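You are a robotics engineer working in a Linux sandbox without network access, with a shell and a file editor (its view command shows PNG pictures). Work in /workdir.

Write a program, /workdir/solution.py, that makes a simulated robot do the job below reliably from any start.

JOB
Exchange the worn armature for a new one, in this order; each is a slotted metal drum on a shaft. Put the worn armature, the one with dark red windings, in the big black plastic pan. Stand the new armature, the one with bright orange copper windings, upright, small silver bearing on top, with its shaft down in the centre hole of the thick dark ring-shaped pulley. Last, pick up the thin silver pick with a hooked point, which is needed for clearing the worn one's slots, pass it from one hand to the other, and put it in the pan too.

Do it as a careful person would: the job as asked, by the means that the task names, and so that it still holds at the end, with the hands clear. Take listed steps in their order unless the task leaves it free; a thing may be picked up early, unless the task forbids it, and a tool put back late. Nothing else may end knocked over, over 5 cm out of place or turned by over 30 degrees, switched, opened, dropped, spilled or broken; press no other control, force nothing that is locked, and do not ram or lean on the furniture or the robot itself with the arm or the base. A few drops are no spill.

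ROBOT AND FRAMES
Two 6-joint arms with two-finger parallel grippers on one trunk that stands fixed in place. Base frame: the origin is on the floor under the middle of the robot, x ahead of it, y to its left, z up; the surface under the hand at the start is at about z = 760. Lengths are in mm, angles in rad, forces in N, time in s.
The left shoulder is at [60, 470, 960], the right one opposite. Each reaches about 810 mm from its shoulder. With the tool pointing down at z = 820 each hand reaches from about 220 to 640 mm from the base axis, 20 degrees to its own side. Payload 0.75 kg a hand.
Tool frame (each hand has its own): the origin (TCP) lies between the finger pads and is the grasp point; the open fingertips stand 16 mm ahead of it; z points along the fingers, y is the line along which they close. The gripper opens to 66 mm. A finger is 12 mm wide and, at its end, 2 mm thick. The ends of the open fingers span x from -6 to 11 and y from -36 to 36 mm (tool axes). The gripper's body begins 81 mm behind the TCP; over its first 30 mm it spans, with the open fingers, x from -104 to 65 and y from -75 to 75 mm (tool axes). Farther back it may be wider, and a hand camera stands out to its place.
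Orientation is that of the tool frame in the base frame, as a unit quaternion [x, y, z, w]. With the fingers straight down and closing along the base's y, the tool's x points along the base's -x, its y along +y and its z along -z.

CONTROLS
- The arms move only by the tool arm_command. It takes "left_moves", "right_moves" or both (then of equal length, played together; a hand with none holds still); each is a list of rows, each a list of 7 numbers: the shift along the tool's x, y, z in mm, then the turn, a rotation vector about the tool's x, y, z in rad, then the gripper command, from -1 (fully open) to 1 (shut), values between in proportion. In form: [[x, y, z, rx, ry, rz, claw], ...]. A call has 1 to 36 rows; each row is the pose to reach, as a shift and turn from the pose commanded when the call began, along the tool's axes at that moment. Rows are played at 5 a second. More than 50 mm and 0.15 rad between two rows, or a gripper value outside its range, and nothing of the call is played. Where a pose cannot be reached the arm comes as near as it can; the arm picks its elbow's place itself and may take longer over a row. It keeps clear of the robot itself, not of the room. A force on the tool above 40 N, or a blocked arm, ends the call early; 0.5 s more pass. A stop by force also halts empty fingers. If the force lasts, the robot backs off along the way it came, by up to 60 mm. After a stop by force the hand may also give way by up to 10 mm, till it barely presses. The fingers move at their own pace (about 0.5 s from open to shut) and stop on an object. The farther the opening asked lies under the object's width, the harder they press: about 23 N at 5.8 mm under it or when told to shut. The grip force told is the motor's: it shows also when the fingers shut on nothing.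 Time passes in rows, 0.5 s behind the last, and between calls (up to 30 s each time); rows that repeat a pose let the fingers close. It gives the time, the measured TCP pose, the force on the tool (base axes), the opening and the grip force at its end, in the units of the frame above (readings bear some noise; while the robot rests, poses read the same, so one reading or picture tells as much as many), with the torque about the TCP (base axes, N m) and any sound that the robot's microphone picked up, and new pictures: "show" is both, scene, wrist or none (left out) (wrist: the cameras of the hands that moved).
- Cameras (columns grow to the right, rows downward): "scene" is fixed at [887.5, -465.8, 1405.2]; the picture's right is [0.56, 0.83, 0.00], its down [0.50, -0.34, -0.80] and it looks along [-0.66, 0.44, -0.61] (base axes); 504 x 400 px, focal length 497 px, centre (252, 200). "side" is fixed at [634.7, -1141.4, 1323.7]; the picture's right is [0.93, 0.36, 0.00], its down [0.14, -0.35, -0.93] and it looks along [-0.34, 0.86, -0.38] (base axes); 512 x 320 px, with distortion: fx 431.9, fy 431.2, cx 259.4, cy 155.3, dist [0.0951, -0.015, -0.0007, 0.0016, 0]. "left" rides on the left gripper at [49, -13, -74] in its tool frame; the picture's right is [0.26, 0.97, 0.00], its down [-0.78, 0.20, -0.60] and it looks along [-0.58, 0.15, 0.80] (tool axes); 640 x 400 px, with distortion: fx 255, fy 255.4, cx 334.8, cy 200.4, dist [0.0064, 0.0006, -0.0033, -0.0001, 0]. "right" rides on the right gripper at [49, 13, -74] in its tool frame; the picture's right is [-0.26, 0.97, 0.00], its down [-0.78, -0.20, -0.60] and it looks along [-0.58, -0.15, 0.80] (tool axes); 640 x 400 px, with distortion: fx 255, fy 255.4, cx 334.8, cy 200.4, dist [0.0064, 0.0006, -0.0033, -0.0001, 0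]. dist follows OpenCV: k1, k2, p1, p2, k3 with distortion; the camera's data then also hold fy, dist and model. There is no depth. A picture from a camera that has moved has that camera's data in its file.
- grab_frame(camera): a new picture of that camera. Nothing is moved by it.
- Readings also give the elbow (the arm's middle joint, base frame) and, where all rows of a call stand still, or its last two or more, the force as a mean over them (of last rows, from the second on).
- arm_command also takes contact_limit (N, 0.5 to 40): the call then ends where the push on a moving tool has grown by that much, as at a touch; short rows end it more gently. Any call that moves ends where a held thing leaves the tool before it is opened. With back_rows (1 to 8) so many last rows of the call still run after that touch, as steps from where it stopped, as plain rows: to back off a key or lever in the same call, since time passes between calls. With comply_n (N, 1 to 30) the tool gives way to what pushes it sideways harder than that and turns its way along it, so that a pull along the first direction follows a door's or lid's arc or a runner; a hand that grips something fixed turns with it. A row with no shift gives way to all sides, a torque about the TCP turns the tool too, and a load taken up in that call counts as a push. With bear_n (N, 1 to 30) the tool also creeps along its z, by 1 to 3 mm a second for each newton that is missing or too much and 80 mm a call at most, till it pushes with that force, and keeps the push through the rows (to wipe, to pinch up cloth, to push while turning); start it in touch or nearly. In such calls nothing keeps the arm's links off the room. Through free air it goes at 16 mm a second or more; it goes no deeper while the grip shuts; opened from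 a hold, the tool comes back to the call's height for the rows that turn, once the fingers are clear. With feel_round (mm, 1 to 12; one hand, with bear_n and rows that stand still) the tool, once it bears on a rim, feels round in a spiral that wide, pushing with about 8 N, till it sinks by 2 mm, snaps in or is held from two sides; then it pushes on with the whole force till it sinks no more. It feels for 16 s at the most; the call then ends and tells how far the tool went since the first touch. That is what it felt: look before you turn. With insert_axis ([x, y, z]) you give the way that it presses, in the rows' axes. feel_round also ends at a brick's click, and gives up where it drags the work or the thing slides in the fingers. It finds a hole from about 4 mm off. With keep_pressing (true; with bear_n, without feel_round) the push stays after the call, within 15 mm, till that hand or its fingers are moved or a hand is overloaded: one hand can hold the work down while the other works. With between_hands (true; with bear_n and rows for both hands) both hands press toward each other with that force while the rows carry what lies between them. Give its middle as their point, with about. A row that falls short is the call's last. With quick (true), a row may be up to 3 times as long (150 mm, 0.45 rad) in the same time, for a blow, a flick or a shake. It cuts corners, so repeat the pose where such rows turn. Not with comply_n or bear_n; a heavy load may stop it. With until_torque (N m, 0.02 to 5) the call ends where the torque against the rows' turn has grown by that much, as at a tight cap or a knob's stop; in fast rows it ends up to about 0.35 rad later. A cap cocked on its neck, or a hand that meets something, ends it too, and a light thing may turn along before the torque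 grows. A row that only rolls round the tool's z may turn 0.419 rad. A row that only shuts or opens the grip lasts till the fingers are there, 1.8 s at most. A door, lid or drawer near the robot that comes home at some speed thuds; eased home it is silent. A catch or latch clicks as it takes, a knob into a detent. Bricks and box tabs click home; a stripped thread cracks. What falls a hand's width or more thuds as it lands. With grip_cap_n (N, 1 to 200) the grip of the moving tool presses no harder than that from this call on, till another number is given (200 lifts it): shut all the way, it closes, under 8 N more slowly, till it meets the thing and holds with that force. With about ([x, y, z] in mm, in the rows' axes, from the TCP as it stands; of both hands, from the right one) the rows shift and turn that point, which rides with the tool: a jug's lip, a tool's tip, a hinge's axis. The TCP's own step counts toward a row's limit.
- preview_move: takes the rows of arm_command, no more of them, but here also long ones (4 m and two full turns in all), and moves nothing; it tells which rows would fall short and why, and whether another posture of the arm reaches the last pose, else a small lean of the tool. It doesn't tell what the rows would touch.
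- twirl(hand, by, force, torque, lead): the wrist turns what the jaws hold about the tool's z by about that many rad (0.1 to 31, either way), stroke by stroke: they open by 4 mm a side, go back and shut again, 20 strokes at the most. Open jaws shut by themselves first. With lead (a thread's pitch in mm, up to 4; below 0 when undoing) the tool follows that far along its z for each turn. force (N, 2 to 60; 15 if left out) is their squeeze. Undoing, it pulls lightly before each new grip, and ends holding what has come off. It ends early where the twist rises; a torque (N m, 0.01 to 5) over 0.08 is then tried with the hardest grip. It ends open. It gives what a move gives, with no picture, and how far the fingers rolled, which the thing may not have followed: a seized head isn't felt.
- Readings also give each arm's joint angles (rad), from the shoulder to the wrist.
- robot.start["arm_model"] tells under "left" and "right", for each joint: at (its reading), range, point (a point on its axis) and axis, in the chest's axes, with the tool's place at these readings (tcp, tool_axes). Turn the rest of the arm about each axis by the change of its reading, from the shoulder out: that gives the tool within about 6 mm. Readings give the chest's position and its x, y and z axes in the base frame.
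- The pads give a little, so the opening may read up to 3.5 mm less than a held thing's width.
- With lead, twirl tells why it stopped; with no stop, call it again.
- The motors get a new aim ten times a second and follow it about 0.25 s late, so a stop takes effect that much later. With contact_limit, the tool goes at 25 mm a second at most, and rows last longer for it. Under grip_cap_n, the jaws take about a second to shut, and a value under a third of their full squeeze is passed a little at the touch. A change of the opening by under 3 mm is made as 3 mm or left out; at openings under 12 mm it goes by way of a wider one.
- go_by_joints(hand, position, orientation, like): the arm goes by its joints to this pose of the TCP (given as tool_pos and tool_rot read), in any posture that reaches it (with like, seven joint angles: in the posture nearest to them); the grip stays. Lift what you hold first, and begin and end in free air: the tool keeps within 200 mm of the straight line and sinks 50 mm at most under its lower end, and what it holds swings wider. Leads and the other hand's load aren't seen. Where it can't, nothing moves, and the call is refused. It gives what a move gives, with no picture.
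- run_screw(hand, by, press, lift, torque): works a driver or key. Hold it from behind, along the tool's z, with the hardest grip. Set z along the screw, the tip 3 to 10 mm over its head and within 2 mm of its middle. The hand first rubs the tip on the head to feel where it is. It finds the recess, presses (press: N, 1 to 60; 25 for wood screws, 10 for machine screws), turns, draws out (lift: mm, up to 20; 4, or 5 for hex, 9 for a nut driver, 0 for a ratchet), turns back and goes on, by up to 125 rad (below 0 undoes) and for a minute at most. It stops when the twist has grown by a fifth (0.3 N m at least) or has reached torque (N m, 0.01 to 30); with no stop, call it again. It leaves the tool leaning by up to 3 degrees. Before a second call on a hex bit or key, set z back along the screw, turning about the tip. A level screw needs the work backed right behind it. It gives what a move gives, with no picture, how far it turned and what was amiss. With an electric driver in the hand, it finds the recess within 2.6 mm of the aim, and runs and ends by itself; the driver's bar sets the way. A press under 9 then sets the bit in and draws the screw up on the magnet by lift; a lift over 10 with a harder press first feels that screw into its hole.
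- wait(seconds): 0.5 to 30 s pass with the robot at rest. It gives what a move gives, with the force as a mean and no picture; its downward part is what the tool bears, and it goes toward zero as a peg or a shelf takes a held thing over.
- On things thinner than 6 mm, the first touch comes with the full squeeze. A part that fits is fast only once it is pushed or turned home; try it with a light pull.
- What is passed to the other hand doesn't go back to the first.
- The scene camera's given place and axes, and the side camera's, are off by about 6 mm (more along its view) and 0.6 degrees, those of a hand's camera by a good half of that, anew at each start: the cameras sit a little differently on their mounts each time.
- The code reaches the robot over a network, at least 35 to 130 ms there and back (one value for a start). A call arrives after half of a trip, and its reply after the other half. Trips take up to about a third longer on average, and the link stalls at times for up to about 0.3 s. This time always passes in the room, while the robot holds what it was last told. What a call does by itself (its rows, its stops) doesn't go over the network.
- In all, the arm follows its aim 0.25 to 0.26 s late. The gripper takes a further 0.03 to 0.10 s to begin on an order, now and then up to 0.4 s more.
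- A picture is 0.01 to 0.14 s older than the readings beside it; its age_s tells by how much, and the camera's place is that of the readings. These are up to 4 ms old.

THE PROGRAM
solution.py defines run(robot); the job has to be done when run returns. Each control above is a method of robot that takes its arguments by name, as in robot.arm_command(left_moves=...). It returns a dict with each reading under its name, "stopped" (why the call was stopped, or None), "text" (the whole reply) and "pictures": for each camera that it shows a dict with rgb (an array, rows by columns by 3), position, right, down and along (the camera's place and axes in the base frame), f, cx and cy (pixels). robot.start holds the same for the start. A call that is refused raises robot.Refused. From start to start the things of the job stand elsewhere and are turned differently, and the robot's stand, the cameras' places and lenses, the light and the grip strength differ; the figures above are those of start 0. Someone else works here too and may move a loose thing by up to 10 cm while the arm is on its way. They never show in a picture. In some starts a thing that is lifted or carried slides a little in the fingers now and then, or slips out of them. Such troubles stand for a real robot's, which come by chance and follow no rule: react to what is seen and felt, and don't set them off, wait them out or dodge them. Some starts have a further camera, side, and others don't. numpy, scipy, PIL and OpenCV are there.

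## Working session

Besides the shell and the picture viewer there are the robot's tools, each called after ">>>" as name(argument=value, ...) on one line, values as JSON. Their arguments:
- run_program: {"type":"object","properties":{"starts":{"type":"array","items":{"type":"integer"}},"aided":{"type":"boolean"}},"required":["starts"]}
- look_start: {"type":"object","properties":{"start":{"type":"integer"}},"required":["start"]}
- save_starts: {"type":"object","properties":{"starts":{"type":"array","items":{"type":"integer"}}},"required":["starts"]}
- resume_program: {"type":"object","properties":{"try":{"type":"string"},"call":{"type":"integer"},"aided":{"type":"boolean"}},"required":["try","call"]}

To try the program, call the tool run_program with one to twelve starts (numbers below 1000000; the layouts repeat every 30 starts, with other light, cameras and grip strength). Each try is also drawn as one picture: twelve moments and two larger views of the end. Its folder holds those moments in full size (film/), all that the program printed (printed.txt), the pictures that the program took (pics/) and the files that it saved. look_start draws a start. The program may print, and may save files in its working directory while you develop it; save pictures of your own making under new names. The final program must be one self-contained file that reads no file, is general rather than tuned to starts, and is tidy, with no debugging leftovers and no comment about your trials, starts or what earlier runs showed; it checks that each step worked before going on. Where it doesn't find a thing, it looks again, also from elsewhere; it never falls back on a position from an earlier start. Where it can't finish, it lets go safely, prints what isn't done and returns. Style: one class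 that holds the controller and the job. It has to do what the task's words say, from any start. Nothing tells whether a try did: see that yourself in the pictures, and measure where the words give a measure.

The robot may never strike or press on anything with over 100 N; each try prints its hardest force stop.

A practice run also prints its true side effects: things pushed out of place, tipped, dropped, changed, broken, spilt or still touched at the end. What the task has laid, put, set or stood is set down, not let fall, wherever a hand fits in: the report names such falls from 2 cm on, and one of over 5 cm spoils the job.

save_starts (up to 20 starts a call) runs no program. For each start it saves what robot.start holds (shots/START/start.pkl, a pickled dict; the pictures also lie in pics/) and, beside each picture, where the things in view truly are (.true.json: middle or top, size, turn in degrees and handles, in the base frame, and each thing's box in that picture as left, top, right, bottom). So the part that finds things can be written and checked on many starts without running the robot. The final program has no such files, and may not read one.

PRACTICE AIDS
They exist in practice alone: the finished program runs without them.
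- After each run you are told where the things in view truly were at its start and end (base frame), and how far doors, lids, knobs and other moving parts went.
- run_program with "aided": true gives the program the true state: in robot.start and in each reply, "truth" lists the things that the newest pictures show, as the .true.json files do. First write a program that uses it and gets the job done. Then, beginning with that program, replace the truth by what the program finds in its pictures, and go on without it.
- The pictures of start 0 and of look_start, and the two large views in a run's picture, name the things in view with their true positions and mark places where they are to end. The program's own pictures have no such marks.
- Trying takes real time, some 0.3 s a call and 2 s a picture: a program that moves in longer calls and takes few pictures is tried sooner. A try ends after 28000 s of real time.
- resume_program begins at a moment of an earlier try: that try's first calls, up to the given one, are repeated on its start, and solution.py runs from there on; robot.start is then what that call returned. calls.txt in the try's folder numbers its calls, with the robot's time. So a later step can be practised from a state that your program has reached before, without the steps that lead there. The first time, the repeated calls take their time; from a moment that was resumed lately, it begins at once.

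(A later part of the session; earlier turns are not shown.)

```bash
sed -n 960,1431p /workdir/solution.py
```

```text
            if self.spot(arm, name, cam):
                return cam
        return None

    def locate(self, arm, name):
        """Look at a thing where it was, else where the fixed cameras see it, else all along the bench."""
        self.park(self.other(arm))
        if cam := self.look_again(arm, name):
            return cam
        last = self.things.get(name)
        self.overview(name)
        if last:
            self.things.setdefault(name, last)
        if cam := self.look_again(arm, name, 0.6) or self.look_again(arm, name, -0.6):
            return cam
        self.things.pop(name, None)
        for x, y in ((330, 150), (330, -50), (360, -220), (450, 0), (450, 200), (360, 380), (340, 560)):
            cam = self.look_at(arm, np.array([x, y * arm.side, BENCH + 20]), 340)
            if self.spot(arm, name, cam):
                return self.look_again(arm, name) or cam
        raise RuntimeError(f'the {LABELS[name]} was not found')

    def survey(self, arm, name):
        """Look at the pulley and an armature from two sides, which also calibrates the arm."""
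        self.park(self.other(arm))
        for yaw in (-0.6, 0.6):
            seen = [thing for thing in ('pulley', name) if thing in self.things]
            if seen:
                cam = self.look_at(arm, np.mean([self.middle(thing) for thing in seen], axis=0), 300, yaw)
                for thing in ('pulley', name):
                    self.spot(arm, thing, cam)
        self.locate(arm, 'pulley')

    def approach(self, arm, name, hold, stages, gap):
        """Close in on a hold, looking again at each stage; False if the thing is no longer where it was."""
        for distance in stages:
            before, goal = self.things[name], backed(compose(self.things[name], hold), distance)
            if distance == stages[0]:
                self.travel(arm, goal, gap=gap)
            else:
                self.settle(arm, goal)
            hidden = distance == stages[-1]
            if not (self.spot(arm, name) or hidden) or displaced(before, self.things[name]):
                print(f'The {LABELS[name]} is no longer where it was.')
                self.move(arm, backed(self.pose(arm), 30))
                return False
        return True

    # Armatures

    def plan_hold(self, arm, name):
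        """Cost and choice of an end of the armature to pinch, with the tool's pose in the armature's frame."""
        thing, holds, options = self.things[name], [], []
        if tilt_of(thing[0]) < 0.35:
            for pitch in NECK_PITCHES:
                later = min(self.seat_cost(arm, pitch), 5) if name == 'new' else 0
                for spin in heading(thing[1] - arm.shoulder) + np.arange(-1.5, 1.6, 0.25):
                    holds.append((later + (pitch - 0.15) ** 2, NECK, pinch(NECK, spin, pitch)))
        else:
            for end, extra in ((NECK, 0), (STUB, 3 if name == 'new' else 0.3)):
                pitches = np.linspace(-end.slant, end.slant, 37)
                for spin, turn, pitch in product((0, np.pi), np.arange(-0.6, 0.61, 0.2), pitches):
                    hold = pinch(end, spin + turn, pitch, 3.5 * abs(np.sin(pitch)))
                    lean, tight = tilt_of(-thing[0] @ hold[0]), max(abs(pitch) + 0.3 - end.slant, 0)
                    if lean < 1:
                        holds.append((extra + 3 * tight + 3 * turn ** 2 + 2 * lean ** 2, end, hold))
        for cost, end, hold in holds:
            pose = compose(thing, hold)
            cost += self.strain(arm, self.hoisted(name, end, pose[0], 60))
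            if cost < np.inf:
                cost += self.hand_cost(arm, pose, end.gap, [name]) + self.hand_cost(arm, backed(pose, 75), end.gap)
                options.append((cost, (end, hold)))
        return cheapest(options)

    def hoisted(self, name, end, R, height):
        """Tool pose at which an armature hangs by this end at some height over where it rests."""
        floor = outline(name, self.things[name])[:, 2].min()
        return R, np.r_[self.middle(name)[:2], floor + end.length + height] - R @ PINCH

    def measure_held(self, arm):
        """Update how the armature hangs in the hand; False if it has left the fingers or cannot be made out."""
        cam, model, spread = self.own_view(arm), MODELS[arm.held], (3, 1.5, 3, 0.03, 0.1, 0.03)
        fits = [fit(cam, model, *arm.grasp, spread)]
        if fits[0].support < 0.46 or evidence(fits[0]) < 70:
            slides = (0, 0), (-4, 0), (4, 0), (0, 6), (0, 12), (0, 19)
            for angle, (across, down) in product(np.arange(-1.7, 1.71, 0.1), slides):
                R = rot(SIDEWAYS * (angle + np.pi))
                guess = compose((R, PINCH + R @ [across, 0, -down]), invert(arm.end.frame))
                fits.append(fit(cam, model, *guess, spread, (5, 3, 2, 2, 1.5)))
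        best = max(fits, key=evidence)
        if evidence(best) > 18:
            R, p = compose((best.R, best.p), arm.end.frame)
            arm.grasp = compose(squared((swing(UP, R[:, 2] * [1, 0.5, 1]), p)), invert(arm.end.frame))
        else:
            self.reply = self.robot.wait(seconds=0.5)
        return self.holding(arm) and evidence(best) > 18

    def take_armature(self, arm, name):
        """Pick up an armature so that it hangs from the fingers; a lying one swings upright in a light grip."""
        _, plan = self.plan_hold(arm, name)
        if plan is None:
            raise RuntimeError(f'the {LABELS[name]} lies where no hand can take it')
        end, hold = plan
        if not self.approach(arm, name, hold, (80, 35, 0), end.gap):
            return False
        self.settle(arm, compose(self.things[name], hold))
        self.grip(arm, end.width + 10, end.width + 4, end.width, 0, 0)
        if abs(self.opening(arm) - end.width) > 6:
            self.let_go(arm, max(end.gap, self.opening(arm) + 14))
            return False
        lying, lifted = tilt_of(self.things[name][0]) > 0.35, self.hoisted(name, end, self.pose(arm)[0], 25)
        arm.held, arm.end, arm.grasp = name, end, compose(invert(self.pose(arm)), self.things.pop(name))
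        if lying:
            self.squeeze(arm, LOOSE)
        self.move(arm, lifted, speed=10)
        if lying:
            self.squeeze(arm, FIRM)
        return self.holding(arm) and self.measure_held(arm)

    def fetch(self, name, usual):
        """Take an armature with the hand that suits it best; that hand, or None if it did not work."""
        arm = min(self.arms, key=lambda arm: self.plan_hold(arm, name)[0] + 2.5 * (arm is not usual))
        if arm is not usual:
            self.survey(arm, name)
            self.locate(arm, name)
        return arm if self.take_armature(arm, name) else None

    def bring_over(self, arm, name, plan, height):
        """Carry the held thing over its planned place, following the pan or pulley if that has been moved."""
        _, poses = plan()
        if not poses or not self.carry(arm, raised(poses[0], height)):
            return None
        if self.shifted(name):
            self.locate(arm, name)
        if not self.holding(arm) or (arm.held in ARMATURES and not self.measure_held(arm)):
            return None
        _, poses = plan()
        return poses if poses and self.carry(arm, raised(poses[0], height)) else None

    def plan_laying(self, arm, places, tilt, later=lambda pose: 0):
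        """Cost and tool poses that set the hanging armature down and tip it over; last, the armature's own pose."""
        tilts, options, here = np.linspace(0.28, tilt, 5), [], self.pose(arm)
        points = outline(arm.held, invert(arm.end.frame))
        heights = np.array([-(points @ rot(SIDEWAYS * t)[2]).min() for t in tilts])
        runs = cumulative_trapezoid(heights, tilts, initial=0)
        runs += (arm.end.length - 55) * np.sin(tilt) - runs[-1]
        hang = squared(compose(arm.grasp, arm.end.frame))
        for place, yaw, side in product(places, np.arange(24) * np.pi / 12, (1, -1)):
            frame = rot(UP * yaw)
            track = place + np.outer(side * runs, frame[:, 0]) + np.outer(heights, UP)
            ends = [(frame @ rot(SIDEWAYS * side * tilts[k]), track[k]) for k in (0, -1)]
            R = ends[0][0] @ hang[0].T
            if -R[:, 2] @ ends[1][0][:, 2] < np.cos(arm.end.slant):
                continue
            poses = [(R, point - R @ hang[1]) for point in track]
            cost = self.strain(arm, raised(poses[0], 80)) + 0.3 * tilt_of(-R) ** 2
            cost += np.linalg.norm(rotvec(here[0].T @ R)) / 5 + np.linalg.norm((poses[0][1] - here[1])[:2]) / 250
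            options.append((cost, poses, [compose(end, invert(arm.end.frame)) for end in ends]))
        best = np.inf, None
        for cost, poses, (first, last) in sorted(options, key=lambda option: option[0]):
            if cost >= best[0]:
                break
            room = min(self.clearance(outline(arm.held, pose)) for pose in (first, last))
            cost += (max(16 - room, 0) / 5) ** 2
            cost += self.hand_cost(arm, poses[0], 26) + self.hand_cost(arm, poses[-1], 44)
            if room > 0 and cost < best[0]:
                best = cheapest([best, (cost + later(laid(*last)), [*poses, laid(*last)])])
        return best

    def lay_armature(self, arm, plan):
        *poses, resting_pose = plan
        self.touch_down(arm, poses[0], 0.02)
        if self.holding(arm):
            self.move(arm, *poses[1:-1], raised(poses[-1], -3), speed=10, touching=True)
            arm.grasp = compose(invert(poses[-1]), resting_pose)
            self.let_go(arm, arm.end.gap)

    def put_aside(self, arm):
        """Lay what a hand holds on the bench, so that it is easy to take again."""
        def retake(pose):
            taker = self.right if arm.held == 'worn' else arm
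            holds = [compose(pose, pinch(NECK, spin, pitch)) for spin, pitch in ((0, 1.15), (np.pi, -1.15))]
            return min(self.hand_cost(taker, hold, 44) + self.strain(taker, raised(hold, 90)) for hold in holds)

        if arm.held == 'pick':
            near = [place for place in self.bench_places() if np.linalg.norm((place - self.left.shoulder)[:2]) < 580]
            _, plan = self.plan_pick_place(arm, near)
        else:
            _, plan = self.plan_laying(arm, self.bench_places(), np.pi / 2 if arm.end is STUB else NECK.rest, retake)
        if plan and self.carry(arm, raised(plan[0], 30)):
            (self.lay_pick if arm.held == 'pick' else self.lay_armature)(arm, plan)
        elif self.holding(arm):
            drop = outline(arm.held, compose(self.pose(arm), arm.grasp))[:, 2].min() - BENCH
            self.touch_down(arm, raised(self.pose(arm), -drop), 0.012)
            self.let_go(arm, 44)

    def worn_binned(self):
        self.locate(self.right, 'pan')
        self.locate(self.right, 'worn')
        return self.in_pan(self.middle('worn'))

    def bin_worn(self):
        def plan():
            R, p = self.things['pan']
            places = [np.r_[p[:2] + R[:2, 0] * x, PAN_FLOOR] for x in (-45, -30, 30, 45)]
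            return self.plan_laying(arm, places, arm.end.rest)

        arm = self.right
        if self.fetch('worn', arm) is arm and (poses := self.bring_over(arm, 'pan', plan, 82)):
            self.lay_armature(arm, poses)

    def plan_seat(self, arm, grasp, slants=(0, -0.1, 0.1, -0.2, 0.2)):
        """Cost and tool pose that put the new armature's shaft in the pulley's hole."""
        place, options = self.things['pulley'][1] + UP * HOLE, []
        for slant, turn in product(slants, np.arange(-1.2, 1.3, 0.15)):
            R = rot(UP * (heading(place - arm.shoulder) + turn)) @ rot(SIDEWAYS * slant)
            tool = compose((R, place - R[:, 2] * SHAFT), invert(squared(grasp)))
            cost = self.hand_cost(arm, tool, 44) + self.strain(arm, raised(tool, 60)) + 30 * slant ** 2
            options.append((cost, [tool]))
        return cheapest(options)

    def seat_cost(self, arm, pitch):
        """The cost of reaching the pulley with the fingers at this pitch to the armature's axis."""
        return self.plan_seat(arm, invert(pinch(NECK, 0, pitch)), (0,))[0]

    def rehang(self, arm):
        """Tip the hand until the armature, swinging in the pinch, sits at an angle that suits the pulley."""
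        least, wanted = cheapest([(self.seat_cost(arm, pitch) + (pitch - 0.15) ** 2, pitch) for pitch in NECK_PITCHES])
        for beyond in (0.4, 0.6):
            if wanted is None or self.plan_seat(arm, arm.grasp)[0] < least + 1.5:
                break
            pitch = wanted + beyond * np.sign(wanted - pitch_of(arm.grasp[0][:, 2]))
            R, p = self.pose(arm)
            turned_to = [leaning(heading(p - arm.shoulder) + turn, pitch) for turn in np.arange(-1.2, 1.3, 0.3)]
            poses = [(Q, p + (R - Q) @ PINCH) for Q in turned_to]
            _, pose = cheapest([(self.hand_cost(arm, pose, 26) + np.linalg.norm(rotvec(R.T @ pose[0])) / 2, pose)
                                for pose in poses])
            if pose is None:
                break
            self.move(arm, pose, speed=18)
            self.squeeze(arm, LOOSE)
            self.squeeze(arm, FIRM)
            if not (self.holding(arm) and self.measure_held(arm)):
                return False
        return True

    def lower_into_pulley(self, arm, R):
        """Lower the shaft into the hole; False, with the armature lifted again, if it meets something on the way."""
        def goal():
            return R, self.things['pulley'][1] + UP * HOLE - R @ (arm.grasp[1] + SHAFT * arm.grasp[0][:, 2])

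        self.settle(arm, raised(goal(), 48))
        if not (self.holding(arm) and self.measure_held(arm)):
            return False
        self.settle(arm, raised(goal(), 44))
        self.move(arm, raised(goal(), 17), speed=6, touching=True)
        if self.pose(arm)[1][2] > goal()[1][2] + 26:
            self.move(arm, raised(goal(), 58), speed=12)
            return False
        self.touch_down(arm, goal(), 0.013)
        return self.holding(arm)

    def new_seated(self):
        cam = self.locate(self.left, 'new')
        R, p = self.things['new']
        if tilt_of(R) > 0.2 or p[2] > BENCH + 20:
            return False
        blank(cam, MODELS['new'], R, p, 0)
        around = (render(cam, MODELS['pulley'], R, p) > 0) & (cam.free > 0)
        return around.any() and np.maximum(cam.looks['black'], cam.looks['plate'])[around].mean() > 0.55

    def seat_new(self):
        arm = self.fetch('new', self.left)
        if not (arm and arm.end is NECK and self.rehang(arm)):
            return
        for _ in range(3):
            poses = self.bring_over(arm, 'pulley', lambda: self.plan_seat(arm, arm.grasp), 58)
            if poses and self.lower_into_pulley(arm, poses[0][0]):
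                self.let_go(arm, 44)
            if not (poses and self.holding(arm)):
                return
            self.locate(arm, 'pulley')
            if not self.holding(arm):
                return

    # The pick

    def plan_pinch(self, arm):
        """Cost and tool pose, in the pick's frame, that take one end of its handle and leave the other free."""
        tips, options = np.vstack([part[:4] for part, _ in fingers(9)]) - [3, 0, 16], []
        ends = (0, 14), (np.pi, -14)
        for (yaw, along), pitch, roll in product(ends, np.arange(-0.6, 0.65, 0.1), np.arange(-0.42, 0.43, 0.07)):
            R = leaning(yaw, pitch, roll)
            hold = R, [along, 0, 0] + R @ [-3, 0, (-3.5 - (tips @ R[2]).min()) / R[2, 2] - 16]
            pose = compose(self.things['pick'], hold)
            cost = self.hand_cost(arm, pose, 22, ['pick']) + self.hand_cost(arm, backed(pose, 70), 22)
            options.append((cost + 2 * pitch ** 2 + 8 * roll ** 2, hold))
        return cheapest(options)

    def take_pick(self, arm):
        _, hold = self.plan_pinch(arm)
        if hold is None:
            raise RuntimeError('the pick lies where the hand cannot take it')
        if not self.approach(arm, 'pick', hold, (80, 25), 26):
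            return False
        self.touch_down(arm, compose(self.things['pick'], hold), 0.012, 17)
        self.ease(arm)
        self.grip(arm, 9, 0, 0)
        if not 1.5 < self.opening(arm) < 10:
            self.let_go(arm, 26)
            return False
        arm.held, arm.grasp = 'pick', invert(hold)
        del self.things['pick']
        self.move(arm, backed(self.pose(arm), 50), speed=14)
        return self.holding(arm)

    def offered(self, giver):
        """Frame, in the giver's tool frame, of the free part of the pick's handle."""
        R, p = giver.grasp
        along = R[:, 0] * np.sign(R[0, 0])
        across = np.cross(along, SIDEWAYS)
        return np.c_[along, np.cross(across, along), across], p + along * max(14, 21 - (p - PINCH) @ along)

    def plan_meeting(self, giver, taker):
        """Cost and choice of the giver's pose, with the pick level, and the taker's pose in the offered frame."""
        options = []
        for inset, y, z, lean in product((125, 90, 55), (-60, 0, 60), (900, 930, 960, 990), (1.0, 1.15, 1.3)):
            place, Q = (leaning(0, 0, -lean), np.array([self.front + inset, y, z])), leaning(0, 0, 1.85 - lean)
            give, take = compose(place, invert(self.offered(giver))), (Q, place[1] - Q @ [3, 0, 7])
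            cost = (z - 900) / 200 + (125 - inset) / 90 + (lean - 1.15) ** 2 + self.hand_cost(giver, give, 8)
            cost += self.hand_cost(taker, take, 30) + self.strain(taker, backed(take, 70))
            options.append((cost, (give, compose(invert(place), take))))
        return cheapest(options)

    def measure_offered(self, giver, taker):
        """Update how the pick sits in the giver's fingers from the taker's picture."""
        cam, (R, p) = self.view(taker), self.pose(giver)
        cam.R, cam.p = cam.R @ R, (cam.p - p) @ R
        blank(cam, fingers(self.opening(giver)), np.eye(3), np.zeros(3), 4)
        fits = []
        for angle, along, deep in product(np.arange(-0.4, 0.41, 0.1), range(-16, 17, 4), (-3, 0, 3)):
            Q, q = pivoted(giver.grasp, angle)
            fits.append(fit(cam, PICK, Q, q + Q[:, 0] * along + UP * deep, (4, 1.5, 3, 0.02, 0.08, 0.03), (4, 2, 1.5)))
        best = max(fits, key=lambda found: evidence(found, 0.3))
        if best.support > 0.42 and len(best.found) > 40:
            giver.grasp = best.R, best.p

    def pass_pick(self, giver, taker):
        def take():
            return compose(compose(self.pose(giver), self.offered(giver)), hold)

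        _, plan = self.plan_meeting(giver, taker)
        if plan is None:
            return False
        give, hold = plan
        self.travel(giver, give, 930)
        if self.holding(giver):
            self.travel(taker, backed(take(), 70), 1000, gap=30)
        if self.holding(giver):
            self.settle(taker, backed(take(), 30))
            self.measure_offered(giver, taker)
            self.settle(taker, backed(take(), 22))
            self.settle(taker, take())
            self.grip(taker, 18, 9, 0, 0)
            self.passed = 1.5 < self.opening(taker) < 10
            if self.passed:
                taker.held, taker.grasp = 'pick', compose(invert(take()), compose(self.pose(giver), giver.grasp))
                giver.held = None
            self.let_go(*((giver, 26) if self.passed else (taker, 30)))
        self.park(giver if self.passed else taker)
        return self.passed

    def plan_pick_place(self, arm, places):
        """Cost and tool pose that lay the pick level, with its middle on one of these places."""
        along = arm.grasp[0][:, 0] * np.sign(arm.grasp[0][0, 0])
        rod, here, options = outline('pick', arm.grasp), self.pose(arm), []
        for place, yaw in product(places, np.arange(-6, 7) * np.pi / 12):
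            R = leaning(yaw, np.clip(-np.arctan2(along[2], along[0]), -0.6, 0.6))
            lowest = (np.vstack([rod + UP * 3.5, FINGER[:2]]) @ R[2]).min()
            pose = R, np.r_[(place - R @ rod.mean(axis=0))[:2], place[2] - lowest]
            room = self.clearance(np.vstack([rod @ R.T + pose[1] + UP * height for height in range(0, 70, 12)]))
            if room > 4:
                cost = (max(25 - room, 0) / 12) ** 2 + np.linalg.norm((pose[1] - here[1])[:2]) / 400
                options.append((cost + self.hand_cost(arm, pose, 20), [pose]))
        return cheapest(options)

    def lay_pick(self, arm, plan):
        self.touch_down(arm, plan[0], 0.012)
        if self.holding(arm):
            self.let_go(arm, 18)

    def pick_binned(self):
        if not self.passed or self.holding(self.right):
            return False
        R, p = self.things['pan']
        for place, yaw in ((self.middle('pick'), 0), (p, 0.7), (p, -0.7)):
            if self.in_pan(place, 60):
                cam = self.look_at(self.right, place, 260, yaw)
                self.spot(self.right, 'worn', cam)
                blank(cam, MODELS['worn'], *self.things['worn'])
                cam.free &= render(cam, [(rounded(187, 127, 22, PAN_FLOOR - BENCH), 'black')], R, p)
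                if find_pick(cam, p[:2] - 100, p[:2] + 100, in_pan=True)[0] > 0.52:
                    return True
        return False

    def bin_pick(self):
        def plan():
            R, p = self.things['pan']
            grid = level_grid([-75, -45], [75, 45], 15, PAN_FLOOR - BENCH).reshape(-1, 3)
            return self.plan_pick_place(self.right, grid @ R.T + p)

        arm = self.right if self.passed else self.left
        self.locate(arm, 'pick')
        if self.plan_pinch(arm)[1] is None:
            arm = self.other(arm)
            self.locate(arm, 'pick')
        if self.take_pick(arm) and arm is self.left:
            for _ in range(2):
                if self.pass_pick(self.left, self.right) or not self.holding(self.left):
                    break
        if self.passed and self.holding(self.right) and (poses := self.bring_over(self.right, 'pan', plan, 85)):
            self.lay_pick(self.right, poses)

    # The job

    def achieve(self, done, attempt):
        """Try a step until a fresh look shows it done; a hand that is left holding something lays it down."""
        for _ in range(8):
            if done():
                return
            attempt()
            self.empty_hands()
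        if not done():
            raise RuntimeError('it did not work in eight attempts')

    def empty_hands(self):
        for arm in self.arms:
            if self.holding(arm):
                self.put_aside(arm)

    def run(self):
        left_to_do = ['putting the worn armature in the pan', 'standing the new armature in the pulley',
                      'passing the pick from hand to hand and putting it in the pan']
        try:
            self.overview('worn', 'new', 'pulley', 'pan')
            for arm in self.arms:
                self.calibrate_camera(arm)
            self.survey(self.right, 'worn')
            self.front, self.back = self.marks.get('pulley', self.things['pulley'])[1][0] + BARE_STRIP
            self.overview('pick')
            self.achieve(self.worn_binned, self.bin_worn)
            del left_to_do[0]
            self.survey(self.left, 'new')
            self.achieve(self.new_seated, self.seat_new)
            del left_to_do[0]
            self.achieve(self.pick_binned, self.bin_pick)
            left_to_do = ['making sure that both armatures are still in their places']
            self.achieve(self.worn_binned, self.bin_worn)
            self.achieve(self.new_seated, self.seat_new)
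            print('Done.')
        except Exception as trouble:
            print(f'Stopped: {trouble}. Not done: {"; ".join(left_to_do)}.')
        try:
            self.empty_hands()
            for arm in self.arms:
                self.park(arm)
        except Exception as trouble:
            print(f'The hands could not be cleared: {trouble}')


def run(robot):
    Exchange(robot).run()
```

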